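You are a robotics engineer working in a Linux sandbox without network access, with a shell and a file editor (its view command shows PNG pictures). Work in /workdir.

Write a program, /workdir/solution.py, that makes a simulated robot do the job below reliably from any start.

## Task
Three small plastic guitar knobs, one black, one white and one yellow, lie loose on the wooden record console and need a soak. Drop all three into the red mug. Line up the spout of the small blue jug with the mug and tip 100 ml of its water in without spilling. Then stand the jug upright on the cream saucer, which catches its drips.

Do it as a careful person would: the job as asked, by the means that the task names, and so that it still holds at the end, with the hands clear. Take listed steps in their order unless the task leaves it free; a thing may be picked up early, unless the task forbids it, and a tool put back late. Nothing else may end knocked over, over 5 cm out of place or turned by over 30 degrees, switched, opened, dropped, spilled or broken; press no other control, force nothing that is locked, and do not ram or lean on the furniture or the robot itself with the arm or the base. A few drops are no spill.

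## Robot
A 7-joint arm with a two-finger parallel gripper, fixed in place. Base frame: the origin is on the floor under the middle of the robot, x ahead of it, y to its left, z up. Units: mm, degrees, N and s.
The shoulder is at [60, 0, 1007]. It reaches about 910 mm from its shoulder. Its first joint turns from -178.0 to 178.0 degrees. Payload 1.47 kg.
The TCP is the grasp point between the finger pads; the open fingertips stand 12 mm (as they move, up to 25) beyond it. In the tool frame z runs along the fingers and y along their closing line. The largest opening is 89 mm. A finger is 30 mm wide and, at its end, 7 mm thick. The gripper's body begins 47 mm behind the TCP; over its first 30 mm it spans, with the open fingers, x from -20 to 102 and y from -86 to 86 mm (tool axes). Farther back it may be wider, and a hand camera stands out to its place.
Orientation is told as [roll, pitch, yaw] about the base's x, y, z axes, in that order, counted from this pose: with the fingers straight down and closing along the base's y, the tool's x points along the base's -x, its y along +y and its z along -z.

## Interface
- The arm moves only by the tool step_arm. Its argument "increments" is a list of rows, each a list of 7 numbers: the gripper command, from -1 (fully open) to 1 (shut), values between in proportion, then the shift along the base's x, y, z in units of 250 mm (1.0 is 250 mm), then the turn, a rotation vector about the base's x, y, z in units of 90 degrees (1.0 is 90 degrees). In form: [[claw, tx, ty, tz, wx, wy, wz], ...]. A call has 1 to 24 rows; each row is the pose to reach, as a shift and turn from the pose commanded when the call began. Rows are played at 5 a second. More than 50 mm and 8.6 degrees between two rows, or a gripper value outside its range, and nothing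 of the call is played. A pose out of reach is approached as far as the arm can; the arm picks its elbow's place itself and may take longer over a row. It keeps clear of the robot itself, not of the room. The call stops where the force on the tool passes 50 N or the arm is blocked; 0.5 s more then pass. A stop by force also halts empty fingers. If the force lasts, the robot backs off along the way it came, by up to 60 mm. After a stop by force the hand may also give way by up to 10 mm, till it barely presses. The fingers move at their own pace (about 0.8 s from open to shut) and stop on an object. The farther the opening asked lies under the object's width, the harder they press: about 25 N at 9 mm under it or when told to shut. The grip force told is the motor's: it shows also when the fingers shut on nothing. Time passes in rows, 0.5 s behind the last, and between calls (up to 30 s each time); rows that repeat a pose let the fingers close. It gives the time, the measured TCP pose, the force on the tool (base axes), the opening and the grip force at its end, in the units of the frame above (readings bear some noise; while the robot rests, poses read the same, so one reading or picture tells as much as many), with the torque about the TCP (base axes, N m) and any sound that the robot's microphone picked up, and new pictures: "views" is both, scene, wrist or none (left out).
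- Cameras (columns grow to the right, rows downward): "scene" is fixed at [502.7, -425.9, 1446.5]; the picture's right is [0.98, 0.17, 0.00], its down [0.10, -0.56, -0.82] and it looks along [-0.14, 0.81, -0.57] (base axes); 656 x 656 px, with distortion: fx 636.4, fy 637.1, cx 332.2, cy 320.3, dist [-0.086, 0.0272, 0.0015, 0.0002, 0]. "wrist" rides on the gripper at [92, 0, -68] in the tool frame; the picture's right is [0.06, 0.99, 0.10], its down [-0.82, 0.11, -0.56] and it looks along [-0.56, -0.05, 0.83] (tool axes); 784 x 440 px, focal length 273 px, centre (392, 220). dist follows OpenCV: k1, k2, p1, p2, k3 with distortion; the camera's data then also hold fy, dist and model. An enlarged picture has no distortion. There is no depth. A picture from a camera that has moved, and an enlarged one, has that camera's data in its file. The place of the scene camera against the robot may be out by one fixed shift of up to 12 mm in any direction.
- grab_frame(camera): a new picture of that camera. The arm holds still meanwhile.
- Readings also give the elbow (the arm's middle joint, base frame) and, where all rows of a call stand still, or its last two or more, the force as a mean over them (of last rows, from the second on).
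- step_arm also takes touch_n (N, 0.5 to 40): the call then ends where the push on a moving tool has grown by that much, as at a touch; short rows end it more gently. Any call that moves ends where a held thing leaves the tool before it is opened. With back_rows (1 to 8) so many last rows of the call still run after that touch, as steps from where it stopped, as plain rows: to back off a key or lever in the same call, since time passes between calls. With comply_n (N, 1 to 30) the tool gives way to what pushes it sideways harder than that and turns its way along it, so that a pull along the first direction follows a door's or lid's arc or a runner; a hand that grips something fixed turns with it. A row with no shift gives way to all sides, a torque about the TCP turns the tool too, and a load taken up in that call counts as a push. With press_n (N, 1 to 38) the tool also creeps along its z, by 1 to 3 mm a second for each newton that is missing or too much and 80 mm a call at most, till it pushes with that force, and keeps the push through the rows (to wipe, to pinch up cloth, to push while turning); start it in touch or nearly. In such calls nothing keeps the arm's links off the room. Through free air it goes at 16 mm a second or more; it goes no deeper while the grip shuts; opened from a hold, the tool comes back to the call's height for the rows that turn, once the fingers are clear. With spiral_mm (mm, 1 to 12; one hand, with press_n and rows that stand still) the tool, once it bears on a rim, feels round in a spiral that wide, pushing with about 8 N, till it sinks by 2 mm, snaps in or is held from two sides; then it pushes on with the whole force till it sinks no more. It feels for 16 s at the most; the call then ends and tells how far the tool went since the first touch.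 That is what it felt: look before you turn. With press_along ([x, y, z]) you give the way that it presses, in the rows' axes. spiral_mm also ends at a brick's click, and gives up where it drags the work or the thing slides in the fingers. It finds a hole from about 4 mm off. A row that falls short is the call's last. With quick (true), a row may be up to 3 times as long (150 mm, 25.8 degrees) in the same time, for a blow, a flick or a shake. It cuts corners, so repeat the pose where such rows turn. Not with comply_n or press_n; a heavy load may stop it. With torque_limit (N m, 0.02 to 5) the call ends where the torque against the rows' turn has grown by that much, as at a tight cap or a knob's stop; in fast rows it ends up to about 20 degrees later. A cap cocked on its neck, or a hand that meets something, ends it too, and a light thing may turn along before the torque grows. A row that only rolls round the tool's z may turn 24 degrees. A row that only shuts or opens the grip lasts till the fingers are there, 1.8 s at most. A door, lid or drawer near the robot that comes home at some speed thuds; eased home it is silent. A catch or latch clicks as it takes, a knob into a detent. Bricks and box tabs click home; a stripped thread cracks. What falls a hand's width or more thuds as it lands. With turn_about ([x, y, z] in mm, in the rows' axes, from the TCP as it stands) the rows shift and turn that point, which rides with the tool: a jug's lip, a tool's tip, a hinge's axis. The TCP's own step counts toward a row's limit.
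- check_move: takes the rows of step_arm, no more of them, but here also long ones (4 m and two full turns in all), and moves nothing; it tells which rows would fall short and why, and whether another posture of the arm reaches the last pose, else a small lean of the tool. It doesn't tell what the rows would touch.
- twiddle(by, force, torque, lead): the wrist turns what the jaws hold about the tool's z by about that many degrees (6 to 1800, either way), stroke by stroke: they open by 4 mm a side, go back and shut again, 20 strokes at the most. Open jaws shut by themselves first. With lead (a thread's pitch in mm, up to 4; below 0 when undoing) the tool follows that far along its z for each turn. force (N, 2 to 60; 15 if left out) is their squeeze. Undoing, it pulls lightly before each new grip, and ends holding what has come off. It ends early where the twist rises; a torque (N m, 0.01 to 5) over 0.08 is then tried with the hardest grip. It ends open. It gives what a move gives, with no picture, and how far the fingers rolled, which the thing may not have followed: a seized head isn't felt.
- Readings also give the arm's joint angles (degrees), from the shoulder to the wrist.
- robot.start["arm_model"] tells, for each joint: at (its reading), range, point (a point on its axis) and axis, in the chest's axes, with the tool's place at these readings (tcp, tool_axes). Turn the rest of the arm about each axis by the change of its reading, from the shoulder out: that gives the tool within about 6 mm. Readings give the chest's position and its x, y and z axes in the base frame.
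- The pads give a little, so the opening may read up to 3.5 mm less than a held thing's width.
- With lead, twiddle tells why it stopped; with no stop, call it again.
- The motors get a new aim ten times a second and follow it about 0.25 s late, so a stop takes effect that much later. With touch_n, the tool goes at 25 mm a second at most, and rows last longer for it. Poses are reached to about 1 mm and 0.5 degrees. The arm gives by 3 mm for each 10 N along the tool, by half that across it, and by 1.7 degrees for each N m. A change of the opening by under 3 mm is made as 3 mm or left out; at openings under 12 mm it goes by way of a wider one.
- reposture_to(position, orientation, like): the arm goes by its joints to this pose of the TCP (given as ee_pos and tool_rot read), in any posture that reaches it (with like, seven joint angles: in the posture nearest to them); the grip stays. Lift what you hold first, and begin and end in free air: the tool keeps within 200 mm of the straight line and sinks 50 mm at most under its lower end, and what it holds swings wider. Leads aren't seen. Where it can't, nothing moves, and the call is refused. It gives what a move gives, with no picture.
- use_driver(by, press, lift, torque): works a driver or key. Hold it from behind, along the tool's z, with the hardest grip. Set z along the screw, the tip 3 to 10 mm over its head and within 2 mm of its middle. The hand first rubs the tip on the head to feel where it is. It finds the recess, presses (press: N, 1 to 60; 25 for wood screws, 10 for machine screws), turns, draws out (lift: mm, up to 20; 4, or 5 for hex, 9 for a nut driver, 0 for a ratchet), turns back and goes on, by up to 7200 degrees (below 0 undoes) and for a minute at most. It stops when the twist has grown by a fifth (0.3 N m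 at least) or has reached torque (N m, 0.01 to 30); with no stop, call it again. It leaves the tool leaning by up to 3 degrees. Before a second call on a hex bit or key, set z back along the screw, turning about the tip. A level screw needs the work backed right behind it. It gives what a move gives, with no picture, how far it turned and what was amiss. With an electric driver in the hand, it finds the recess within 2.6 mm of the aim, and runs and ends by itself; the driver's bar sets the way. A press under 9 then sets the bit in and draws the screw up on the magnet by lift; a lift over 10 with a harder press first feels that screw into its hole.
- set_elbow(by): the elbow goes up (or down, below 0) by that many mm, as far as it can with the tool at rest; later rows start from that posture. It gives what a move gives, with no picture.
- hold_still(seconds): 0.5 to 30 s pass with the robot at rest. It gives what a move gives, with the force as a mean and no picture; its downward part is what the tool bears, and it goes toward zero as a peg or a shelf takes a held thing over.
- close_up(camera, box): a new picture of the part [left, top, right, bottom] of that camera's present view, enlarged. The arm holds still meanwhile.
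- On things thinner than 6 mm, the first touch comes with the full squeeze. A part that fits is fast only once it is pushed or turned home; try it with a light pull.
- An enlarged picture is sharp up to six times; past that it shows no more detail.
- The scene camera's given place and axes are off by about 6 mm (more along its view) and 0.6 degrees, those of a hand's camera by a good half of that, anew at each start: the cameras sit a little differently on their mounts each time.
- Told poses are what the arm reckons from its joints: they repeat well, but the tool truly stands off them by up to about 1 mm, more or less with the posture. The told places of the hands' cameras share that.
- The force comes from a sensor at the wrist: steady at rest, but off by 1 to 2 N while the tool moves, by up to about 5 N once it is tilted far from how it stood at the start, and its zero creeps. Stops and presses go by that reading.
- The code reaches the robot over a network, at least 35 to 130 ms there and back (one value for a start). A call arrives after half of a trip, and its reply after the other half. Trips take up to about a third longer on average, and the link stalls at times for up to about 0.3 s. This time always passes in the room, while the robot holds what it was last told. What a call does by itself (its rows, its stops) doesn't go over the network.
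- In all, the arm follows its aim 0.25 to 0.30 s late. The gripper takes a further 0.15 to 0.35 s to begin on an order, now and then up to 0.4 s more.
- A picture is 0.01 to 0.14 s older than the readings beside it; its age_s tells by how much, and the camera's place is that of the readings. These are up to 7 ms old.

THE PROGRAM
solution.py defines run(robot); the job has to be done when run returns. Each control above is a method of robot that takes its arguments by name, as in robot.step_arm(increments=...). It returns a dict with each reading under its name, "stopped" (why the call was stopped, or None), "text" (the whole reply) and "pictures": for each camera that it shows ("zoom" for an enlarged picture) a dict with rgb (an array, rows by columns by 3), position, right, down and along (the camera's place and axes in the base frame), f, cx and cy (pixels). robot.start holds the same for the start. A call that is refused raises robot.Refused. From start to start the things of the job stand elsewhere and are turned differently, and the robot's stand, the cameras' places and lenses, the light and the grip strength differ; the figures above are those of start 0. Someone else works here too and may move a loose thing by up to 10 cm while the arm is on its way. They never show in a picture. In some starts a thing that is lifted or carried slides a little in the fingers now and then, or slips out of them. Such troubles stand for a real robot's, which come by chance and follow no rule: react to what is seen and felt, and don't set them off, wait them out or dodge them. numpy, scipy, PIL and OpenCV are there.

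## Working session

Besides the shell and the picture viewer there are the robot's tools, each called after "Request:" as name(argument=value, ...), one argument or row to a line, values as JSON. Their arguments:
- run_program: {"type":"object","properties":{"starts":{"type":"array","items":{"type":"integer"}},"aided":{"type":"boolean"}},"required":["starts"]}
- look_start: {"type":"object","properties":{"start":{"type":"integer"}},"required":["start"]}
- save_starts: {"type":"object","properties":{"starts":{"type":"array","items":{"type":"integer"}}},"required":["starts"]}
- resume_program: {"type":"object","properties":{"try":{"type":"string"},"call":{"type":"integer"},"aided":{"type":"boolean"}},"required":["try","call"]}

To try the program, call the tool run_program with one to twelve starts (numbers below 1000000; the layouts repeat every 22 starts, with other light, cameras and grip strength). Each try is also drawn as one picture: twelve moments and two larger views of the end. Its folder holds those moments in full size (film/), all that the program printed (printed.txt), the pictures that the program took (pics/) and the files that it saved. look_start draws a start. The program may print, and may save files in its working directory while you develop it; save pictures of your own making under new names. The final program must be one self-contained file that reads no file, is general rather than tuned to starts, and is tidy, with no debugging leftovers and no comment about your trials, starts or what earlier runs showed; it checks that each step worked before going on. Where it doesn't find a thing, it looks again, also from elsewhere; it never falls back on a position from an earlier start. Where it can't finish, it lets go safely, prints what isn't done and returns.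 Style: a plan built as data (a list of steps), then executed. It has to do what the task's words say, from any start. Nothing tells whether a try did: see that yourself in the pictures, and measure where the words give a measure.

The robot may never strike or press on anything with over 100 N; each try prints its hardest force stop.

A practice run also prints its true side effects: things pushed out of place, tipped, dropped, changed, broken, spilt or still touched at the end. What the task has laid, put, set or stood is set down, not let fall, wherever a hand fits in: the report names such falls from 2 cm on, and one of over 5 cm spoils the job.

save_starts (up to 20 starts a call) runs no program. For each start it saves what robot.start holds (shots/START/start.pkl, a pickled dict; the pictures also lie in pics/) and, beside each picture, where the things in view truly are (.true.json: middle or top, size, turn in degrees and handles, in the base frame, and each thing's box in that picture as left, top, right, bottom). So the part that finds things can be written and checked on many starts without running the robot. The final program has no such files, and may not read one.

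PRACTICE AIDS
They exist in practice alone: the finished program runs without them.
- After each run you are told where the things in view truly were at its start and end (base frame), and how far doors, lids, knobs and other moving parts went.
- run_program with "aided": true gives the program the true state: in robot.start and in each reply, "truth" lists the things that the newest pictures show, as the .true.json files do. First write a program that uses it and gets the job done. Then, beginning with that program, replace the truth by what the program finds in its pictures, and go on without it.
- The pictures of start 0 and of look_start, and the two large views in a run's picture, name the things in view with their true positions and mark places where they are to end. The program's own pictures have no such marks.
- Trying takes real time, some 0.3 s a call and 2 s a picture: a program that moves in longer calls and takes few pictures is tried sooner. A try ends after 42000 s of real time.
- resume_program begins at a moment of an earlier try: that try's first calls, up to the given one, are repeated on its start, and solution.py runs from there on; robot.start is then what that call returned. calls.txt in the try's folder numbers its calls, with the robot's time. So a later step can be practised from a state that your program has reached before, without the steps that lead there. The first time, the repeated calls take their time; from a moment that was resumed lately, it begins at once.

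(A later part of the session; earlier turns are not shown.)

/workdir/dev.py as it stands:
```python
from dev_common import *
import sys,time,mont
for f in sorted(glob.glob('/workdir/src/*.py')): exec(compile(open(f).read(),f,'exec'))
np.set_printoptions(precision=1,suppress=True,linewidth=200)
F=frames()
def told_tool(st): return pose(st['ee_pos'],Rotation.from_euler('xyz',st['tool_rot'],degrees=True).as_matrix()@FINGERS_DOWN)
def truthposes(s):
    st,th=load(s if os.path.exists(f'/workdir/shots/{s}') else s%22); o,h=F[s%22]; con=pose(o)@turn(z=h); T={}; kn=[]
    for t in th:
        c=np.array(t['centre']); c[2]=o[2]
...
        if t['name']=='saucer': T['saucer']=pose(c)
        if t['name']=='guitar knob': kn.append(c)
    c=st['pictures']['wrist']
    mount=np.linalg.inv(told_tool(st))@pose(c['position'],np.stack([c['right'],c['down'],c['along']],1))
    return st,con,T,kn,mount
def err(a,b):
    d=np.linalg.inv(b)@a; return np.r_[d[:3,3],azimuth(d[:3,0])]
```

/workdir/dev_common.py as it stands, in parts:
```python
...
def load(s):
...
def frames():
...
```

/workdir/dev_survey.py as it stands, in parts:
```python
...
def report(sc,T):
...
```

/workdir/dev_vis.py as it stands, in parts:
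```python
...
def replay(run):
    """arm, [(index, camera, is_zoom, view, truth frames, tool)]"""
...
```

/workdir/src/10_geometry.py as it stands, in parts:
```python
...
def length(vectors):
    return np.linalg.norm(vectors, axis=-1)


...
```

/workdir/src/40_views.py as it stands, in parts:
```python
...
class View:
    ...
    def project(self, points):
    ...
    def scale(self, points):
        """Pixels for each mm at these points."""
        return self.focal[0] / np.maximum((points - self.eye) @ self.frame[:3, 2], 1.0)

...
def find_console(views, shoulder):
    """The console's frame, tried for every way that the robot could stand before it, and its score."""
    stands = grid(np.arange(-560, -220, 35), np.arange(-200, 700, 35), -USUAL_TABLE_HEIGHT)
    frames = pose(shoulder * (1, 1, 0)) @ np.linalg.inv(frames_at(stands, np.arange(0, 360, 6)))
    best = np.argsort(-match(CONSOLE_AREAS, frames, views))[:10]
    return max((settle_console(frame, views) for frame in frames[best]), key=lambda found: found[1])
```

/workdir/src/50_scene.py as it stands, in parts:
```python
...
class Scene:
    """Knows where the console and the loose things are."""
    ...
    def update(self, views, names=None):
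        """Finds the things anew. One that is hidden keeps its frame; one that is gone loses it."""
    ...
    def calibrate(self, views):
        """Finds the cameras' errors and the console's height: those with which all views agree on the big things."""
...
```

```bash
cd /workdir && cat src/70_planning.py src/80_job.py; cat exp1.py; cat tail_log.py tail_truth.py
```

```text
# ---------------------------------------------------------------- planning moves

Option = namedtuple("Option", "cost index path postures")


def strain(values, least, ample):
    """The cost of running short of room along a path: none from `ample` up, endless under `least`."""
    each = np.where(values < least, np.inf, ramp(values, ample, least) ** 2)
    return each.max(-1) + each.mean(-1)


def rank_paths(room, paths, balls, joints=None, extra=0.0):
    """The options, best first, among paths (paths, steps, 4, 4) that are clear and in reach.

    Without a posture to begin in, each path is tried from several.
    """
    kinematics, paths = room.kinematics, np.asarray(paths)
    cost = extra + strain(room.hand_gap(paths, balls), 4, 20)
    index = np.argsort(cost)[:min(150, np.isfinite(cost).sum())]
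    if len(index) and joints is None:
        joints, reached = kinematics.postures(paths[index, 0])
        index = index[reached]
    if not len(index):
        return []
    postures, fine = kinematics.trace(joints, paths[index])
    cost = (cost[index] + strain(room.arm_gap(postures), 6, 50) + strain(kinematics.slack(postures), 2, 20)
            + np.abs(np.diff(postures, axis=1)).max(-1).sum(-1) / 600 + np.abs(postures[:, 0, 2]) / 400)
    return [Option(cost[i], index[i], paths[index[i]], postures[i])
            for i in np.argsort(cost) if fine[i] and np.isfinite(cost[i])]


def swing_costs(room, starts, ends, balls, laden):
    """The cost of going straight by the joints between postures, well over any loose thing."""
    share = np.linspace(0, 1, 25)[:, None]
    joints = starts[:, None] + share * (ends - starts)[:, None]
    tools = room.kinematics.forward(joints)[0]
    places = tools[..., :3, 3]
    over_things = (apply(tools, balls[:, :3])[..., 2] - balls[:, 3]).min(-1) - room.console[2, 3] - 90
    gap = np.minimum.reduce([room.hand_gap(tools, balls), room.arm_gap(joints), over_things])
    at_ends = np.minimum(gap[:, :1] + 0.15 * length(places - places[:, :1]),
                         gap[:, -1:] + 0.15 * length(places - places[:, -1:]))
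    cost = strain(gap + np.maximum(28 - at_ends, 0), 18, 40) * 0.3
    cost += strain(places[..., 2] - places[:, [0, -1], 2].min(1, keepdims=True), -35, -10)
    cost += strain(-length(places - places[:, :1] - share * (places[:, -1:] - places[:, :1])), -170, -120)
    if laden:
        cost += (room.loss_risk(places)[:, 1:] * length(np.diff(places, axis=1))).sum(1) / 40
    return cost + 0.3 + np.abs(ends - starts).max(1) / 300


def route(room, start, goal, balls, laden):
    """Postures that lead to the goal in clear, straight moves of the joints; empty if there are none."""
    if swing_costs(room, start[None], goal[None], balls, laden)[0] < 1.3:
        return [goal]
    kinematics, middle = room.kinematics, (start + goal) / 2
    shifts = grid([0, -80], 0, [40, 110]) @ room.console[:3, :3].T
    hubs = apply(room.console, grid([-60, 60, 180], [130, 250, 370], [180, 280]))
    seeds = np.repeat([start, goal, middle], [len(shifts), len(shifts), len(hubs)], axis=0)
    vias = kinematics.forward(seeds)[0]
    vias[:, :3, 3] = np.vstack([vias[:-len(hubs), :3, 3] + np.tile(shifts, (2, 1)), hubs])
    nodes, reached = kinematics.solve(seeds, vias, 12)
    nodes = np.vstack([start, goal, nodes[reached & (kinematics.slack(nodes) > 2)]])
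    first, second = np.triu_indices(len(nodes), 1)
    costs = np.full((len(nodes),) * 2, np.inf)
    costs[first, second] = swing_costs(room, nodes[first], nodes[second], balls, laden)
    toward_goal = dijkstra(costs, directed=False, indices=1, return_predecessors=True)[1]
    way, node = [], toward_goal[0]
    while node >= 0:
        way.append(nodes[node])
        node = toward_goal[node]
    return way


def looking_poses(eye, target, mount):
    """Tool poses that aim the hand's camera from the eye at the target, rolled all the way round."""
    sight = target - eye
    aimed = pose(eye) @ turn(z=azimuth(sight)) @ turn(y=np.degrees(np.arccos(sight[2] / length(sight))))
    return np.array([aimed @ turn(z=roll) @ np.linalg.inv(mount) for roll in range(0, 360, 15)])


# ---------------------------------------------------------------- planning for the knobs

KNOB_OPENING = 42.0
KNOB_HOVER = 125.0
HAND_TURNS = grid(np.arange(0, 360, 15), [0, -12, 12, -23, 23, -33, 33], [0, -7, 7])
HAND_TURN_COSTS = (HAND_TURNS[:, 1] / 33) ** 2 + np.abs(HAND_TURNS[:, 2]) / 20


def knob_grasps(room, knob, mount):
    """Ways down from over a knob to where the fingers would pinch its cap."""
    tip = fingertip_reach(16.0)
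    grasps = np.array([pose(knob[:3, 3] + (5.5 + 0.07 * abs(pitch) + 0.2 * abs(roll)) * UP)
                       @ hand_turn(side, pitch, roll) @ pose((-np.clip(0.3 * pitch, -8, 8), 0, -tip))
                       for side, pitch, roll in HAND_TURNS])
    paths = np.stack([raised(grasps, height) for height in (KNOB_HOVER, 90, 60, 30, 10, -4)], 1)
    return rank_paths(room, paths, hand_balls(KNOB_OPENING, mount), extra=HAND_TURN_COSTS)


def knob_drops(room, mug, mount):
    """Ways down from over the mug to where the fingertips are just inside it."""
    upright = np.abs(HAND_TURNS[:, 1]) < 30
    drops = np.array([pose(mug[:3, 3] + (MUG_HEIGHT - 20 + 0.4 * abs(pitch)) * UP) @ hand_turn(side, pitch, roll)
                      @ pose((-0.15 * pitch, 0, -fingertip_reach(16.0))) for side, pitch, roll in HAND_TURNS[upright]])
    paths = np.stack([raised(drops, height) for height in (58, 30, 0)], 1)
    return rank_paths(room, paths, hand_balls(32.0, mount), extra=2 * HAND_TURN_COSTS[upright])


# ---------------------------------------------------------------- planning for the jug

LIP = np.array([38.0, 0.0, 99.0])
JUG_LIFT = 112.0
SAUCER_WELL = 6.0
JUG_OPENING, JUG_WIDTH = 32.0, 10.0
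# The fingers pinch the jug's wall beside the handle: a pinch on the thin handle itself would let the jug swing.
# A hold is the pinch's bearing from the spout, and how far the hand leans toward the handle.
HOLDS = grid([4, 12], [122, -122])


def wall_grip(lean, bearing):
    """The tool's pose in the jug's frame, with the camera on the handle's side."""
    side = np.sign(bearing)
    return turn(z=bearing) @ pose((25.5, 0, 86)) @ turn(y=2) @ hand_turn(90 * side, lean) @ pose((0, 0, -11))


def clear_of_jug(tool):
    """The way from a hold on the jug back out and up."""
    backed = tool @ pose((0, 0, -38))
    return np.array([tool, tool @ pose((0, 0, -19)), backed, raised(backed, 15), raised(backed, 30)])


def pouring_frame(mug, style, tilt):
    """The jug's frame at a tilt, with its lip over the mug and as low as its belly allows."""
    direction, ahead = style[:2]
    height = np.interp(tilt, [0, 20, 35, 50, 65, 80], [112, 82, 54, 37, 27, 20]) + ahead
    return pose(mug[:3, 3]) @ turn(z=direction) @ pose((ahead - 12, 0, MUG_HEIGHT + height)) @ turn(y=tilt) @ pose(-LIP)


def drawn_in(room, tool, height):
    """A pose higher up, and so much nearer to the robot that it takes no more reach."""
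    return pose(height * (UP - 0.45 * heading(azimuth(tool[:3, 3] - room.kinematics.shoulder)))) @ tool


def sweeps(first, last, bulges, count=22):
    """Ways to carry the jug between two tool poses that never tilt it sideways."""
    share = np.arange(1, count + 1) / count
    short = wrap(azimuth(last[:3, 0]) - azimuth(first[:3, 0]))
    for swing in [short] + [short - 360 * np.sign(short)] * int(abs(short) > 50):
        way = blend(first, pose(last[:3, 3], (turn(z=-swing) @ last)[:3, :3]), count)
        way[:, :3, :3] = Rotation.from_rotvec(np.outer(swing * share, UP), degrees=True).as_matrix() @ way[:, :3, :3]
        for bulge in bulges:
            bent = way.copy()
            bent[:, :3, 3] += np.outer(np.sin(np.pi * share), bulge)
            yield bent, length(bulge) / 400


def carries(room, endings, balls, tool, joints):
    """Options that carry the jug from a pose to one of the endings (options) and on through it."""
    endings = sorted({ending.index: ending for ending in endings[::-1]}.values(), key=lambda ending: ending.cost)
    outward = turn(z=azimuth(tool[:3, 3] - room.kinematics.shoulder))
    options = []
    for bulges, most in ((grid(0, 0, [0, 60]), 30), (grid([0, -80], [0, -90, 90], [0, 70]), 8)):
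        ways = [(np.concatenate([way, ending.path[1:]]), cost + ending.cost / 2, ending.index) for ending in endings[:most]
                for way, cost in sweeps(tool, ending.path[0], apply(outward, bulges))]
        if ways and not options:
            paths, costs, indices = zip(*ways)
            options = [option._replace(index=indices[option.index])
                       for option in rank_paths(room, paths, balls, joints, np.array(costs))]
    return options


POUR_STYLES = grid(np.arange(0, 360, 7.5), [0, 10], [38, 6])
POUR_STEPS = 10


def pours(room, mug, grip, balls, tilts):
    """Options that lower the jug to the mug and tip it through the tilts, in POUR_STEPS poses."""
    paths = []
    for style in POUR_STYLES:
        tipping = [pouring_frame(mug, style, tilt) @ grip for tilt in np.linspace(*tilts, POUR_STEPS - 2)]
        paths.append([drawn_in(room, tipping[0], style[2]), drawn_in(room, tipping[0], style[2] / 2), *tipping])
    return rank_paths(room, paths, balls, extra=POUR_STYLES[:, 1] / 20)


def landings(room, saucer, grip, balls):
    """Options that lower the jug onto the saucer."""
    heel = pose((-25, 0, 0))
    styles = grid(np.arange(0, 360, 10), [0, 5, 9])
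    stands = [pose(saucer[:3, 3] + SAUCER_WELL * UP) @ turn(z=direction) @ pose((-lean / 2, 0, 0)) @ heel @ turn(y=-lean) @ np.linalg.inv(heel) @ grip for direction, lean in styles]
    return rank_paths(room, [[drawn_in(room, stand, 40), drawn_in(room, stand, 15), stand] for stand in stands], balls, extra=styles[:, 1] / 4)


def jug_grasps(scene, mount, tilts):
    """Ways to the handle from which the pour and the saucer are in reach."""
    jug, mug, saucer = (scene.frames[name] for name in ("jug", "mug", "saucer"))
    room, beyond = scene.room("jug"), scene.room("jug", "saucer")
    for index, hold in enumerate(HOLDS):
        grip = wall_grip(*hold)
        balls = np.vstack([hand_balls(JUG_WIDTH, mount), moved_balls(np.linalg.inv(grip), JUG_BALLS)])
        path = np.concatenate([clear_of_jug(jug @ grip)[::-1], blend(jug @ grip, raised(jug @ grip, JUG_LIFT), 4)])
        grasps = rank_paths(room, [path], hand_balls(JUG_OPENING, mount))
        tippings, stands = pours(room, mug, grip, balls, tilts), landings(beyond, saucer, grip, balls)
        for grasp in grasps[:3] if stands else []:
            for pour in carries(room, tippings, balls, path[-1], grasp.postures[-1])[:7:3]:
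                for stand in carries(beyond, stands, balls, pour.path[-POUR_STEPS], pour.postures[-POUR_STEPS])[:1]:
                    yield grasp._replace(cost=grasp.cost + pour.cost + stand.cost, index=index), grasp.cost, pour.cost, stand.cost, POUR_STYLES[pour.index]


# ---------------------------------------------------------------- the job

# Where the hand's camera looks from, what it looks at (console frame), and the side that it should be on.
LOOKOUTS = [((70, 250, 370), (190, 250, 0), 0), ((150, 110, 290), (180, 220, 0), -90),
            ((150, 400, 310), (180, 290, 0), 90)]


class Job:
    def __init__(self, robot):
        self.robot, self.arm = robot, Arm(robot)
        self.scene = Scene(self.arm)

    def travel(self, options, laden=False):
        """Goes to the beginning of the best option that has a clear way to it, and returns that option."""
        arm = self.arm
        for option in sorted(options, key=lambda o: o.cost + np.abs(o.postures[0] - arm.joints).max() / 400)[:8]:
            way = route(self.scene.room(), arm.joints, option.postures[0], arm.balls(), laden)
            try:
                for posture in way:
                    arm.swing(posture)
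            except self.robot.Refused as e:
                print('refused',e)
                continue
            if way:
                return option
        raise Trouble("there is no clear way")

    def look_from(self, eye, target, side):
        console = self.scene.console
        tools = looking_poses(apply(console, eye), apply(console, target), self.arm.mount)
        askew = np.abs(wrap(azimuth(tools[:, :3, 1]) + 90 - azimuth(console[:3, 0]) - side)) / 90
        self.travel(rank_paths(self.scene.room(), tools[:, None], self.arm.balls() + (0, 0, 0, 20), extra=askew))
        return self.arm.picture("wrist")

    def survey(self):
        for lookout in LOOKOUTS:
            self.look_from(*lookout)

    def look(self):
        self.scene.update([self.arm.picture("wrist"), self.arm.close_up(self.arm.first_views["scene"], apply(self.scene.console, grid(*FREE_TOP.T, [0, 100])))])

    def approach(self, name, plan):
        """Hovers at the beginning of a planned option till a new look finds all things where the plan has them."""
        for _ in range(5):
            before = dict(self.scene.frames)
            option = self.travel(plan())
            self.look()
            now = self.scene.frames
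            if all(distance(before[key], now[key]) < 8 for key in now):
                return option._replace(path=now[name] @ np.linalg.inv(before[name]) @ option.path)
            print('moved',[(k,distance(before[k], now[k]).round()) for k in now if distance(before[k], now[k])>8],'on way to',name)
        raise Trouble(f"the {name} doesn't stay put")

    def drop_knob(self, name):
        arm, scene = self.arm, self.scene
        arm.grip(KNOB_OPENING)
        path = self.approach(name, lambda: knob_grasps(scene.room(name), scene.frames[name], arm.mount)).path
        arm.move(path[0], raised(path[-1], 22))
        if not arm.feel(raised(path[-1], -12)):
            raise Trouble("no table")
        print(name,'touch',(arm.tool[2,3]-path[-1][2,3]).round(1),end=' ')
        arm.move(raised(arm.tool, 6.5))
        arm.grip(0.0)
        arm.move(path[0])
        print(arm.width,end=' ')
        del scene.frames[name]
        path = self.approach("mug", lambda: knob_drops(scene.room("mug"), scene.frames["mug"], arm.mount)).path
        arm.move(path[1])
        print(arm.feel(path[-1]), arm.width)
        arm.grip(32.0)
        arm.move(path[0])

    def jug(self):
        arm, scene = self.arm, self.scene
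        tilts = (38, 77)
        arm.grip(HANDLE_OPENING)
        def plan():
            out=[]
            for g,*_ in jug_grasps(scene, arm.mount, tilts):
                out.append(g._replace(cost=g.cost+0.05*HOLDS.index(g.index)))
                if g.cost<2.9: break
            return out
        option = self.approach("jug", plan)
        path = option.path
        print('hold',option.index,option.cost.round(1))
        arm.move(*path[:5], mm=9)
        arm.grip(0.0)
        self.look()
        arm.move(path[-1], mm=10)
        grip = handle_grip(*option.index)
        arm.load = moved_balls(np.linalg.inv(grip), JUG_BALLS)
        def peek():
            v=arm.picture("wrist"); arm.close_up(v, apply(arm.tool@np.linalg.inv(grip), np.vstack([circle(42,100),circle(30,60)])))
        peek()
        room = scene.room("jug")
        way = carries(room, pours(room, scene.frames["mug"], grip, arm.balls(), tilts), arm.balls(), arm.tool, arm.joints)[0]
        arm.move(*way.path[:-POUR_STEPS+3], mm=14, degrees=4)
        print('drift',(arm.joints-way.postures[-POUR_STEPS+2]).round(), POUR_STYLES[way.index], arm.force())
        self.look()
        def tip(a,b,step):
            return arm.play(np.array([pouring_frame(scene.frames["mug"], *POUR_STYLES[way.index,:2], t)@grip for t in np.linspace(a,b,int(abs(b-a)/step)+1)]))
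        t0=38
        for t in (50,58,66,72):
            tip(t0,t,0.6); t0=t
            if t==66: self.look()
        arm.force(3); peek()
        tip(t0,38,2); print(arm.force()); peek()
        arm.move(*way.path[-POUR_STEPS:-POUR_STEPS+2][::-1])
        room = scene.room("jug","saucer")
        way = carries(room, landings(room, scene.frames["saucer"], grip, arm.balls()), arm.balls(), arm.tool, arm.joints)[0]
        arm.move(*way.path[:-1], mm=14, degrees=4)
        self.look(); peek()
        print('land',arm.feel(raised(way.path[-1],-10)), (arm.tool[2,3]-way.path[-1][2,3]).round(1))
        arm.grip(HANDLE_OPENING); arm.load = NO_BALLS
        arm.move(*clear_of_handle(arm.tool), mm=9)
        self.look()
        m=apply(np.linalg.inv(scene.console),scene.frames["mug"][:3,3])
        v=self.look_from(m+(-30,0,260),m,0); arm.close_up(v,apply(scene.frames["mug"],circle(45,95)))


def run(robot):
    job = Job(robot)
    job.survey()
    for name in ("0 knob", "1 knob", "2 knob"):
        job.drop_knob(name)
    job.jug()


def run(robot):
    job=Job(robot); arm=job.arm; sc=job.scene
    lay=int(np.argmin([length(np.array(f[0][:2])-sc.console[:2,3]) for f in FR]))
    TH,LEAN={4:(62,12),6:(105,12),8:(77,4),17:(81,12),19:(86,12),0:(73,12)}[lay]
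    job.survey(); job.look()
    mouth=np.vstack([circle(42,100),circle(40,35)])
    def peer():
        j=sc.frames["jug"]; used=[]
        for lat in (80,45):
            tools=np.concatenate([looking_poses(e,apply(j,(0,0,80)),arm.mount) for e in apply(j,circle(lat,240,12)) if all(length(e-u)>80 for u in used)])
            job.travel(rank_paths(sc.room(),tools[:,None],arm.balls()+(0,0,0,12),extra=3*(1+tools[:,2,2])))
            v=arm.picture('wrist'); used.append(v.eye); arm.close_up(v,apply(sc.frames["jug"],mouth))
    peer(); job.look()
    jug=sc.frames['jug']; room=sc.room('jug')
    spots=apply(sc.console,grid([120,180,240],[120,200,280],30))
    spots=[p for p in spots if length((p-sc.frames['mug'][:3,3])[:2])>100]
    def plan():
      for hold in [(LEAN,122),(LEAN,-122)]:
        grip=wall_grip(*hold)
        balls=np.vstack([hand_balls(10,arm.mount),moved_balls(np.linalg.inv(grip),JUG_BALLS)])
        path=np.concatenate([clear_of_jug(jug@grip)[::-1],blend(jug@grip,raised(jug@grip,JUG_LIFT),4)])
        for g in rank_paths(room,[path],hand_balls(32,arm.mount))[:2]:
            for p in spots:
                for way in carries(room,pours(room,pose(p),grip,balls,(38,TH)),balls,path[-1],g.postures[-1])[:1]:
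                    if way.cost<2: return grip,g,way,pose(p)
    grip,g,way,mug=plan()
    def held():
        v=arm.picture('wrist'); t=[t for t in robot.log[-1][2]['truth'] if t['name']=='milk jug'][0]
        arm.close_up(v,apply(arm.tool@np.linalg.inv(grip),np.vstack([mouth,[(-82,0,80),(-82,0,50)]]))); print(t['tilt'],f'w{arm.width}',end=' | ')
    arm.grip(32); job.travel([g]); job.look(); arm.move(*g.path[:5],mm=9); arm.grip(0); held()
    arm.move(g.path[-1],mm=10); held(); arm.move(*way.path[:-POUR_STEPS+3],mm=14,degrees=4); f0=arm.force(); held()
    def tip(a,b,step):
        return arm.play(np.array([pouring_frame(mug,POUR_STYLES[way.index],t)@grip for t in np.linspace(a,b,int(abs(b-a)/step)+1)]))
    tip(38,60,0.8); held(); tip(60,TH,0.6); held(); arm.force(4); held()
    tip(TH,38,2.5); held(); print(TH,arm.force()-f0)
    arm.move(*way.path[:-POUR_STEPS+2][::-1],g.path[-1],raised(g.path[4],12),mm=14,degrees=4); arm.feel(raised(g.path[4],-6))
    arm.grip(32); arm.move(*g.path[:5][::-1],mm=9); job.look(); peer()


import pickle, time, traceback
class Proxy:
    def __init__(s,r):
        s.r=r; s.Refused=r.Refused; s.log=[]; s.start=r.start; s.keep('start',{},r.start); s.truth=r.start.get('truth')
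    def keep(s,n,kw,rep):
        d=dict(rep)
        if 'pictures' in d: d['pictures']={k:{a:b for a,b in v.items() if a!='rgb'} for k,v in d['pictures'].items()}
        s.log.append((n,kw,d))
    def __getattr__(s,n):
        def f(**kw):
            try: rep=getattr(s.r,n)(**kw)
            except s.Refused as e:
                s.log.append((n,kw,{'refused':str(e)})); raise
            s.keep(n,kw,rep); return rep
        return f
_run=run
def run(robot):
    p=Proxy(robot); np.set_printoptions(precision=2,suppress=True,linewidth=200); t=time.process_time()
    try: _run(p)
    except Exception: print(traceback.format_exc()[-700:])
    finally:
        pickle.dump(p.log,open('log.pkl','wb')); print('calls',len(p.log),'cpu',round(time.process_time()-t))


import pickle
FR=[([499.9, 69.1, 760.0], 41.34, [532.0, 334.0], {'mug': [524.9, 316.4, 68.0], 'jug': [382.4, 310.1, -48.0], 'saucer': [695.0, 442.0, 0.0], '0 knob': [369.0, 162.0, 0.0], '1 knob': [574.0, 252.0, 0.0], '2 knob': [434.0, 425.0, 0.0]}), ([476.4, 127.5, 757.0], 48.05, [316.0, 504.0], {'mug': [300.8, 492.6, 37.0], 'jug': [419.6, 284.0, 58.0], 'saucer': [548.0, 529.0, 0.0], '0 knob': [309.0, 286.0, 0.0], '1 knob': [384.0, 142.0, 0.0], '2 knob': [415.0, 368.0, 0.0]}), ([37.5, -515.6, 759.0], -48.94, [432.0, -474.0], {'mug': [444.5, -459.7, -131.0], 'jug': [196.5, -458.5, 22.0], 'saucer': [502.0, -594.0, 0.0], '0 knob': [269.0, -502.0, 0.0], '1 knob': [314.0, -237.0, 0.0], '2 knob': [259.0, -334.0, 0.0]}), ([512.0, 62.9, 752.0], 38.1, [569.0, 519.0], {'mug': [581.2, 533.6, -130.0], 'jug': [310.5, 299.1, 115.0], 'saucer': [668.0, 356.0, 0.0], '0 knob': [434.0, 312.0, 0.0], '1 knob': [506.0, 314.0, 0.0], '2 knob': [327.0, 392.0, 0.0]}), ([483.2, 46.4, 767.0], 38.27, [441.0, 383.0], {'mug': [445.3, 364.5, 103.0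], 'jug': [415.1, 161.3, 66.0], 'saucer': [627.0, 398.0, 0.0], '0 knob': [319.0, 252.0, 0.0], '1 knob': [529.0, 252.0, 0.0], '2 knob': [282.0, 328.0, 0.0]}), ([138.8, -543.7, 769.0], -42.74, [473.0, -342.0], {'mug': [471.0, -360.9, 84.0], 'jug': [246.1, -430.2, 63.0], 'saucer': [548.0, -644.0, 0.0], '0 knob': [398.0, -237.0, 0.0], '1 knob': [367.0, -278.0, 0.0], '2 knob': [546.0, -474.0, 0.0]}), ([486.1, -13.6, 770.0], 37.97, [370.0, 332.0], {'mug': [370.0, 313.0, 90.0], 'jug': [363.0, 150.2, -154.0], 'saucer': [615.0, 335.0, 0.0], '0 knob': [530.0, 143.0, 0.0], '1 knob': [487.0, 375.0, 0.0], '2 knob': [451.0, 228.0, 0.0]}), ([471.3, 162.8, 760.0], 48.38, [299.0, 522.0], {'mug': [308.2, 538.6, -119.0], 'jug': [379.6, 296.9, 97.0], 'saucer': [508.0, 445.0, 0.0], '0 knob': [206.0, 336.0, 0.0], '1 knob': [246.0, 323.0, 0.0], '2 knob': [153.0, 404.0, 0.0]}), ([48.8, -533.7, 763.0], -49.26, [385.0, -386.0], {'mug': [367.0, -379.8, -19.0], 'jug': [200.1, -530.5, -25.0], 'saucer': [442.0, -627.0, 0.0], '0 knob': [233.0, -596.0, 0.0], '1 knob': [353.0, -240.0, 0.0], '2 knob': [158.0, -426.0, 0.0]}), ([466.6, 118.1, 762.0], 46.93, [284.0, 449.0], {'mug': [273.1, 464.6, -55.0], 'jug': [375.8, 203.3, 105.0], 'saucer': [469.0, 327.0, 0.0], '0 knob': [256.0, 246.0, 0.0], '1 knob': [402.0, 497.0, 0.0], '2 knob': [200.0, 376.0, 0.0]}), ([-78.6, -456.3, 764.0], -85.84, [272.0, -610.0], {'mug': [258.6, -623.4, 45.0], 'jug': [101.9, -525.1, -6.0], 'saucer': [215.0, -778.0, 0.0], '0 knob': [351.0, -503.0, 0.0], '1 knob': [110.0, -631.0, 0.0], '2 knob': [215.0, -483.0, 0.0]}), ([442.7, 112.0, 765.0], 47.11, [451.0, 610.0], {'mug': [452.7, 591.1, 95.0], 'jug': [375.5, 203.5, -112.0], 'saucer': [545.0, 462.0, 0.0], '0 knob': [145.0, 386.0, 0.0], '1 knob': [473.0, 271.0, 0.0], '2 knob': [191.0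, 291.0, 0.0]}), ([482.2, 91.7, 762.0], 49.65, [348.0, 521.0], {'mug': [341.5, 538.9, -70.0], 'jug': [316.0, 207.7, -120.0], 'saucer': [570.0, 517.0, 0.0], '0 knob': [285.0, 407.0, 0.0], '1 knob': [470.0, 319.0, 0.0], '2 knob': [203.0, 257.0, 0.0]}), ([391.9, 5.7, 756.0], 1.97, [632.0, 381.0], {'mug': [634.3, 362.1, 97.0], 'jug': [387.9, 197.6, -42.0], 'saucer': [625.0, 208.0, 0.0], '0 knob': [425.0, 390.0, 0.0], '1 knob': [372.0, 405.0, 0.0], '2 knob': [341.0, 338.0, 0.0]}), ([500.6, 146.5, 766.0], 48.92, [424.0, 591.0], {'mug': [408.2, 601.6, -34.0], 'jug': [384.6, 274.8, 157.0], 'saucer': [596.0, 488.0, 0.0], '0 knob': [335.0, 354.0, 0.0], '1 knob': [326.0, 559.0, 0.0], '2 knob': [230.0, 380.0, 0.0]}), ([540.0, 48.7, 770.0], 39.44, [446.0, 406.0], {'mug': [449.0, 387.2, 99.0], 'jug': [577.9, 216.7, -50.0], 'saucer': [642.0, 456.0, 0.0], '0 knob': [382.0, 156.0, 0.0], '1 knob': [276.0, 289.0, 0.0], '2 knob': [403.0, 278.0, 0.0]}), ([383.9, -9.2, 758.0], 0.79, [638.0, 342.0], {'mug': [656.8, 339.4, 172.0], 'jug': [549.6, 111.2, 12.0], 'saucer': [715.0, 177.0, 0.0], '0 knob': [548.0, 283.0, 0.0], '1 knob': [518.0, 399.0, 0.0], '2 knob': [355.0, 243.0, 0.0]}), ([455.7, 94.1, 754.0], 41.35, [341.0, 440.0], {'mug': [351.3, 455.9, -123.0], 'jug': [371.1, 342.5, 161.0], 'saucer': [636.0, 440.0, 0.0], '0 knob': [490.0, 276.0, 0.0], '1 knob': [454.0, 471.0, 0.0], '2 knob': [199.0, 342.0, 0.0]}), ([436.5, -262.9, 750.0], 1.21, [673.0, 92.0], {'mug': [654.5, 87.7, 13.0], 'jug': [489.8, -129.2, 8.0], 'saucer': [730.0, -30.0, 0.0], '0 knob': [381.0, 105.0, 0.0], '1 knob': [466.0, 92.0, 0.0], '2 knob': [437.0, 135.0, 0.0]}), ([36.7, -477.7, 760.0], -47.29, [387.0, -379.0], {'mug': [368.3, -375.7, -10.0], 'jug': [196.1, -377.9, 49.0], 'saucer': [414.0, -625.0, 0.0], '0 knob': [206.0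, -238.0, 0.0], '1 knob': [324.0, -165.0, 0.0], '2 knob': [302.0, -432.0, 0.0]}), ([543.0, -23.5, 761.0], 39.19, [595.0, 413.0], {'mug': [612.7, 419.8, -159.0], 'jug': [539.6, 173.8, 157.0], 'saucer': [801.0, 250.0, 0.0], '0 knob': [358.0, 132.0, 0.0], '1 knob': [391.0, 235.0, 0.0], '2 knob': [361.0, 354.0, 0.0]}), ([450.0, 131.4, 759.0], 43.52, [316.0, 501.0], {'mug': [328.5, 515.3, -131.0], 'jug': [340.3, 201.2, -52.0], 'saucer': [582.0, 553.0, 0.0], '0 knob': [251.0, 275.0, 0.0], '1 knob': [196.0, 347.0, 0.0], '2 knob': [354.0, 422.0, 0.0]})]
class Scene:
    def __init__(s,arm):
        s.arm=arm; s.kinematics=arm.kinematics; s.frames={}; s.n=0
        tr=arm.robot.start['truth']; s.z=[t for t in tr if t['name']=='mug'][0]['foot_top_z'][0]
        m=np.array([t for t in tr if t['name']=='mug'][0]['centre'][:2])
        o,h,mm,T=min(FR,key=lambda f:length(np.array(f[2])-m))
        s.console=pose((o[0],o[1],s.z))@turn(z=h)
        s.frames={k:pose((x,y,s.z))@turn(z=a) for k,(x,y,a) in T.items()}
    def room(s,*wo): return Room(s.kinematics,s.console,[(n.split()[-1],f) for n,f in s.frames.items() if n not in wo])
    def update(s,views):
        for n,kw,rep in s.arm.robot.log[-2:]:
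            kn=[]
            for t in rep.get('truth',[]):
                c=np.array(t['centre']); c[2]=s.z
                if t['name']=='mug': s.frames['mug']=pose(c-18*heading(t['yaw']))@turn(z=t['yaw'])
                if t['name']=='milk jug': s.frames['jug']=pose(c-18.5*heading(t['yaw']))@turn(z=t['yaw']+180)
                if t['name']=='saucer': s.frames['saucer']=pose(c)
                if t['name']=='guitar knob' and t['centre'][2]<s.z+14 and length(c-s.frames['mug'][:3,3])>40: kn.append(c)
            ks=[k for k in s.frames if 'knob' in k]
            for c in kn:
                if ks and all(length(c-s.frames[k][:3,3])>5 for k in ks):
                    free=[k for k in ks if all(length(d-s.frames[k][:3,3])>5 for d in kn)]
                    if free: s.frames[min(free,key=lambda k:length(c-s.frames[k][:3,3]))]=pose(c)
```

```bash
cd /workdir && cat dev_vis.py dev_survey.py dev_margin.py dev_log.py; ls runs | tail -30; ls
```

```text
from dev_log import *
class R0:
    def __init__(s,st): s.start=st
def replay(run):
    """arm, [(index, camera, is_zoom, view, truth frames, tool)]"""
    L=getlog(run); arm=Arm(R0(L[0][2])); out=[]
    z=[t for t in L[0][2]['truth'] if t['name']=='mug'][0]['foot_top_z'][0] if 'truth' in L[0][2] else 0
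    for i,(n,kw,r) in enumerate(L):
        if 'ee_pos' in r: arm.note(r)
        if n in('grab_frame','close_up'):
            T={}
            for t in r.get('truth',[]):
                c=np.array(t['centre']); c[2]=z
                if t['name']=='mug': T['mug']=pose(c-18*heading(t['yaw']))@turn(z=t['yaw'])
                if t['name']=='milk jug': T['jug']=pose(c-18.5*heading(t['yaw']))@turn(z=t['yaw']+180); T['raw']=t
                if t['name']=='saucer': T['saucer']=pose(c)
                if t['name']=='guitar knob': T.setdefault('knobs',[]).append(c)
            v=arm.view(kw['camera'],list(r['pictures'].values())[0]); v.i,v.zoom,v.T,v.tool,v.name,v.width=i,n=='close_up',T,arm.tool,kw['camera'],arm.width; out.append(v)
    return arm,out,z
def draw(view,items,crop=True,k=1):
    im=np.clip(view.rgb,0,255).astype(np.uint8)[:,:,::-1].copy(); im=cv2.resize(im,None,fx=k,fy=k,interpolation=cv2.INTER_CUBIC); P=[]
    for shape,frame in items:
        p=(view.project(apply(frame,outline(shape.parts,frame,view)[0]))+.5)*k-.5; P.append(p)
        for q in p: cv2.circle(im,tuple(np.rint(q).astype(int).tolist()),1,(0,255,0),-1)
        for q in Edges(shape,frame,view,2.5).pixels: cv2.circle(im,tuple(np.rint((q+.5)*k-.5).astype(int).tolist()),1,(255,0,255),-1)
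    if crop:
        P=np.vstack(P); a=np.maximum(P.min(0)-25,0).astype(int); b=(P.max(0)+25).astype(int); im=im[a[1]:b[1],a[0]:b[0]]
    return im
from dev_vis import *
def report(sc,T):
    o=[]
    for n in SHAPES:
        if n not in sc.frames: o.append(n[0]+' --' if n in sc.watched else ''); continue
        f=sc.frames[n]; m='' if n in sc.in_sight else '?'
        if n in KNOBS: o.append(f"{n[0]}{m} {min([length((f[:3,3]-c)[:2]) for c in T.get('knobs',[])],default=-1):.1f}")
        elif n in T: e=err(f,T[n]); o.append(f"{n[0]}{m} {length(e[:2]):.1f}"+(f"/{e[3]:.0f}" if n!='saucer' else ''))
        else: o.append(n[0]+m)
    return ' | '.join(o)
if __name__=='__main__':
  for r in sys.argv[1:]:
    r=r.split('/')[-1]; arm,V,z=replay(r); t=time.time(); T={}
    for v in V[:5]: T.update({k:(x if k!='knobs' else x+T.get(k,[])) for k,x in v.T.items()})
    con,s=find_console(list(arm.first_views.values()),arm.kinematics.shoulder); sc=Scene(arm.kinematics,con)
    vs=V[:3]+[V[4]]; sc.calibrate(vs); sc.update(vs); ct=truthposes(int(r.split('start')[1])%22)[1]; ct[2,3]=z
    print(r,round(s,1),err(sc.console,ct),arm.cameras['wrist'].error[:3],report(sc,T),round(time.time()-t,1))
from dev_survey import *
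for r in sys.argv[1:]:
    r=r.split('/')[-1]; arm,V,z=replay(r); T={}
    for v in V[:5]: T.update({k:(x if k!='knobs' else x+T.get(k,[])) for k,x in v.T.items()})
    con,s=find_console(list(arm.first_views.values()),arm.kinematics.shoulder); sc=Scene(arm.kinematics,con)
    vs=V[:3]+[V[4]]; sc.calibrate(vs); sc.update(vs); print(r[4:],report(sc,T))
    for n in SHAPES:
        if n not in sc.frames: continue
        sc.in_sight=set(list(SHAPES)[:list(SHAPES).index(n)]); P=sc.places_for(n); d=length(P-sc.frames[n][:3,3]); o=[]
        for g in ([0,1,2,3],[0],[1],[2],[3]):
            s=likeness(n,frames_at(P),[vs[i].behind(sc.room(n)) for i in g]); o.append((s[d<8].max(),s[d>(25 if n in KNOBS else 70)].max()))
        print('  ',n,*(f'{a:.1f}/{b:.1f}' for a,b in o))
from dev import *
def getlog(run):
    d=glob.glob(f'/workdir/runs/{run}')[0]; L=pickle.load(open(d+'/log.pkl','rb'))
    fs=iter(sorted(glob.glob(d+'/pics/*.png'),key=lambda f:(int(f.split('/')[-1].split('_')[0]),f)))
    for n,kw,r in L:
        for k,p in sorted(r.get('pictures',{}).items()):
            f=next(fs); assert k in f,(k,f); p['rgb']=cv2.imread(f)[:,:,::-1].copy()
    return L
def show(L,a=0,b=999):
    for i,(n,kw,r) in list(enumerate(L))[a:b]:
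        j=[(t['centre'],t['yaw'],t['tilt']) for t in r.get('truth',[]) if t['name']=='milk jug']
        print(i,n[:6],kw.get('camera',len(kw.get('increments',[]))),*(r[k] for k in ('time_s','ee_pos','tool_rot','width','gripper_force','contact_force','stopped','refused') if r.get(k) is not None),*(j if r.get('pictures') else []))
def pics(L,idx,cols=3,w=600):
    mont.mont([list(L[i][2]['pictures'].values())[0]['rgb'][:,:,::-1].copy() for i in idx],'/workdir/v/m.jpg',cols,w,[str(i) for i in idx])
if __name__=='__main__':
    L=getlog(sys.argv[1]); a,b=int(sys.argv[2]),int(sys.argv[3]); show(L,a,b)
    idx=[i for i in range(a,min(b,len(L))) if L[i][2].get('pictures')]
    if idx: pics(L,idx[:12],4 if len(idx)>6 else 3,440 if len(idx)>6 else 560)
004_start12
005_start12
006_start12
007_start12
008_start7
009_start7
010_start7
011_start29
011_start3
012_start3
013_start3
014_start3
015_start3
016_start44
016_start48
016_start50
016_start51
016_start52
016_start59
016_start61
016_start63
017_start59
018_start59
019_start59
020_start59
021_start70
021_start72
021_start74
021_start83
021_start85
dev.py
dev_boxes.py
dev_col.py
dev_common.py
dev_con.py
dev_feas.py
dev_feas2.py
dev_hand.py
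dev_layout.py
dev_log.py
dev_margin.py
dev_null.py
dev_plan.py
dev_plan2.py
dev_shape.py
dev_survey.py
dev_vis.py
exp1.py
exp2.py
exp2h.py
frames.pkl
lib0.py
mktruth.py
mont.py
pics
runs
shots
solution.py
src
start0
t.py
t2.py
tail_log.py
tail_truth.py
v
```

View /workdir/start0/pics/000_scene.png

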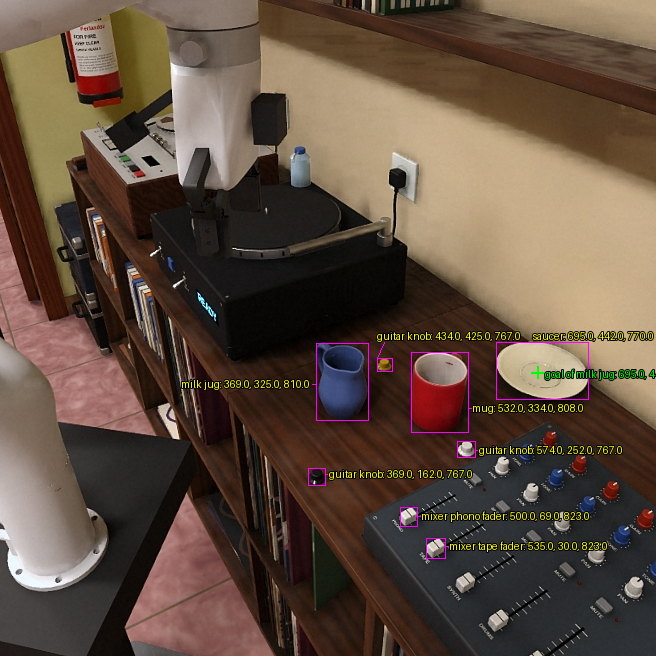

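```bash
cd /workdir && cat dev.py mont.py; cat > t.py <<'E'
from dev_survey import *
import pickle
D={}
for r in sorted(glob.glob('runs/011*')+glob.glob('runs/016*')+glob.glob('runs/020*')+glob.glob('runs/021*')):
    r=r.split('/')[-1]; arm,V,z=replay(r); T={}
    for v in V[:5]: T.update({k:(x if k!='knobs' else x+T.get(k,[])) for k,x in v.T.items()})
    con,s=find_console(list(arm.first_views.values()),arm.kinematics.shoulder); sc=Scene(arm.kinematics,con)
    vs=V[:3]+[V[4]]; sc.calibrate(vs); sc.update(vs); print(r,report(sc,T))
    for v in vs: v.maps={}
    D[r]=(sc,vs,T)
pickle.dump(D,open('surveys.pkl','wb'))
E
python t.py
```

```text
from dev_common import *
import sys,time,mont
for f in sorted(glob.glob('/workdir/src/*.py')): exec(compile(open(f).read(),f,'exec'))
np.set_printoptions(precision=1,suppress=True,linewidth=200)
F=frames()
def told_tool(st): return pose(st['ee_pos'],Rotation.from_euler('xyz',st['tool_rot'],degrees=True).as_matrix()@FINGERS_DOWN)
def truthposes(s):
    st,th=load(s if os.path.exists(f'/workdir/shots/{s}') else s%22); o,h=F[s%22]; con=pose(o)@turn(z=h); T={}; kn=[]
    for t in th:
        c=np.array(t['centre']); c[2]=o[2]
        if t['name']=='mug': T['mug']=pose(c-18*heading(t['yaw']))@turn(z=t['yaw'])
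        if t['name']=='milk jug': T['jug']=pose(c-18.5*heading(t['yaw']))@turn(z=t['yaw']+180)
        if t['name']=='saucer': T['saucer']=pose(c)
        if t['name']=='guitar knob': kn.append(c)
    c=st['pictures']['wrist']
    mount=np.linalg.inv(told_tool(st))@pose(c['position'],np.stack([c['right'],c['down'],c['along']],1))
    return st,con,T,kn,mount
def err(a,b):
    d=np.linalg.inv(b)@a; return np.r_[d[:3,3],azimuth(d[:3,0])]
import sys,cv2,numpy as np
def mont(ims,out,cols=3,w=600,labels=None):
    T=[]
    for i,im in enumerate(ims):
        s=w/max(im.shape[:2]); im=cv2.resize(im,None,fx=s,fy=s,interpolation=cv2.INTER_AREA if s<1 else cv2.INTER_CUBIC)
        if labels: cv2.putText(im,labels[i],(4,16),0,0.5,(0,255,0),1)
        T.append(im)
    rows=[]
    for k in range(0,len(T),cols):
        r=T[k:k+cols]; h=max(i.shape[0] for i in r); R=np.zeros((h,w*cols,3),np.uint8)
        for j,i in enumerate(r): R[:i.shape[0],j*w:j*w+i.shape[1]]=i[:,:w]
        rows.append(R)
    cv2.imwrite(out,np.vstack(rows),[1,92])
if __name__=='__main__':
    fs=sys.argv[3:]
    mont([cv2.imread(f) for f in fs],'/workdir/v/m.jpg',int(sys.argv[1]),int(sys.argv[2]),[f.split('/')[-1][:-4] for f in fs])
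011_start29 m 1.2/-0 | j 1.8/-0 | s 1.7 | b 1.0 | w 1.3 | y 1.5
011_start3 m 1.3/-0 | j 1.2/0 | s 1.7 | b 1.3 | w 2.0 | y 2.7
016_start44 m 0.9/-1 | j 0.8/-0 | s 0.1 | b 0.5 | w 2.9 | y 2.1
016_start48 m 0.8/-0 | j 0.8/-0 | s 1.0 | b 0.2 | w 1.6 | y 1.2
016_start50 m 1.0/-0 | j 1.3/-0 | s 0.6 | b 0.6 | w 5.4 | y 0.3
016_start51 m 0.4/-0 | j 0.1/-0 | s 0.6 | b 1.3 | w 1.0 | y 1.0
016_start52 m 0.9/-1 | j 1.5/-0 | s 1.1 | b 2.0 | w 1.9 | y 2.7
016_start59 m 0.7/-0 | j 0.4/1 | s 0.7 | b 2.3 | w 0.9 | y 0.4
016_start61 m 0.5/1 | j 0.8/1 | s 1.0 | b 0.7 | w 0.8 | y 1.1
016_start63 m 0.6/-1 | j 1.6/-0 | s 0.7 | b 9.6 | w 1.7 | y 1.1
020_start59 m 0.5/-0 | j 0.6/1 | s 0.6 | b 14.2 | w 0.4 | y 0.2
021_start70 m 0.6/-0 | j 0.9/-0 | s 0.6 | b 0.4 | w 1.0 | y 1.4
021_start72 m 1.1/-1 | j 1.1/0 | s 2.1 | b 1.7 | w 4.7 | y 0.9
021_start74 m 1.0/-1 | j 0.3/-0 | s 1.5 | b 426.3 | w 2.4 | y 6.2
021_start83 m 0.5/-0 | j 0.8/0 | s 0.6 | b 0.2 | w 0.9 | y 1.3
021_start85 m 0.3/-1 | j 0.7/-1 | s 2.3 | b 3.6 | w 1.0 | y 0.7
```

```bash
cd /workdir && cat > t2.py <<'E'
from dev_survey import *
import pickle
D=pickle.load(open('surveys.pkl','rb'))
def truek(sc,T):
    ks=[]
    for c in T['knobs']:
        if all(length(c-k)>5 for k in ks): ks.append(c)
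    out={}
    for n in ('white knob','yellow knob'):
        i=int(np.argmin([length(k-sc.frames[n][:3,3]) for k in ks])); out[n]=ks.pop(i)
    out['black knob']=ks[0]
    return out
if __name__=='__main__':
  rows=[]
  for r,(sc,vs,T) in D.items():
    K=truek(sc,T); row=[]
    for n in KNOBS:
        for v in vs:
            c=K[n]+(0,0,7); p=v.project(c); s=v.scale(c)*30
            M=np.array([[2*s/100,0,p[0]-s],[0,2*s/100,p[1]-s]]); im=cv2.warpAffine(v.rgb,M,(100,100),flags=cv2.WARP_INVERSE_MAP|cv2.INTER_CUBIC)
            row.append((np.clip(im/255,0,1)**0.7*255).astype(np.uint8)[:,:,::-1])
    rows.append(np.hstack(row))
  cv2.imwrite('v/m.jpg',np.vstack(rows[3:]),[1,92])
E
python t2.py
```

```text
(no output)
```

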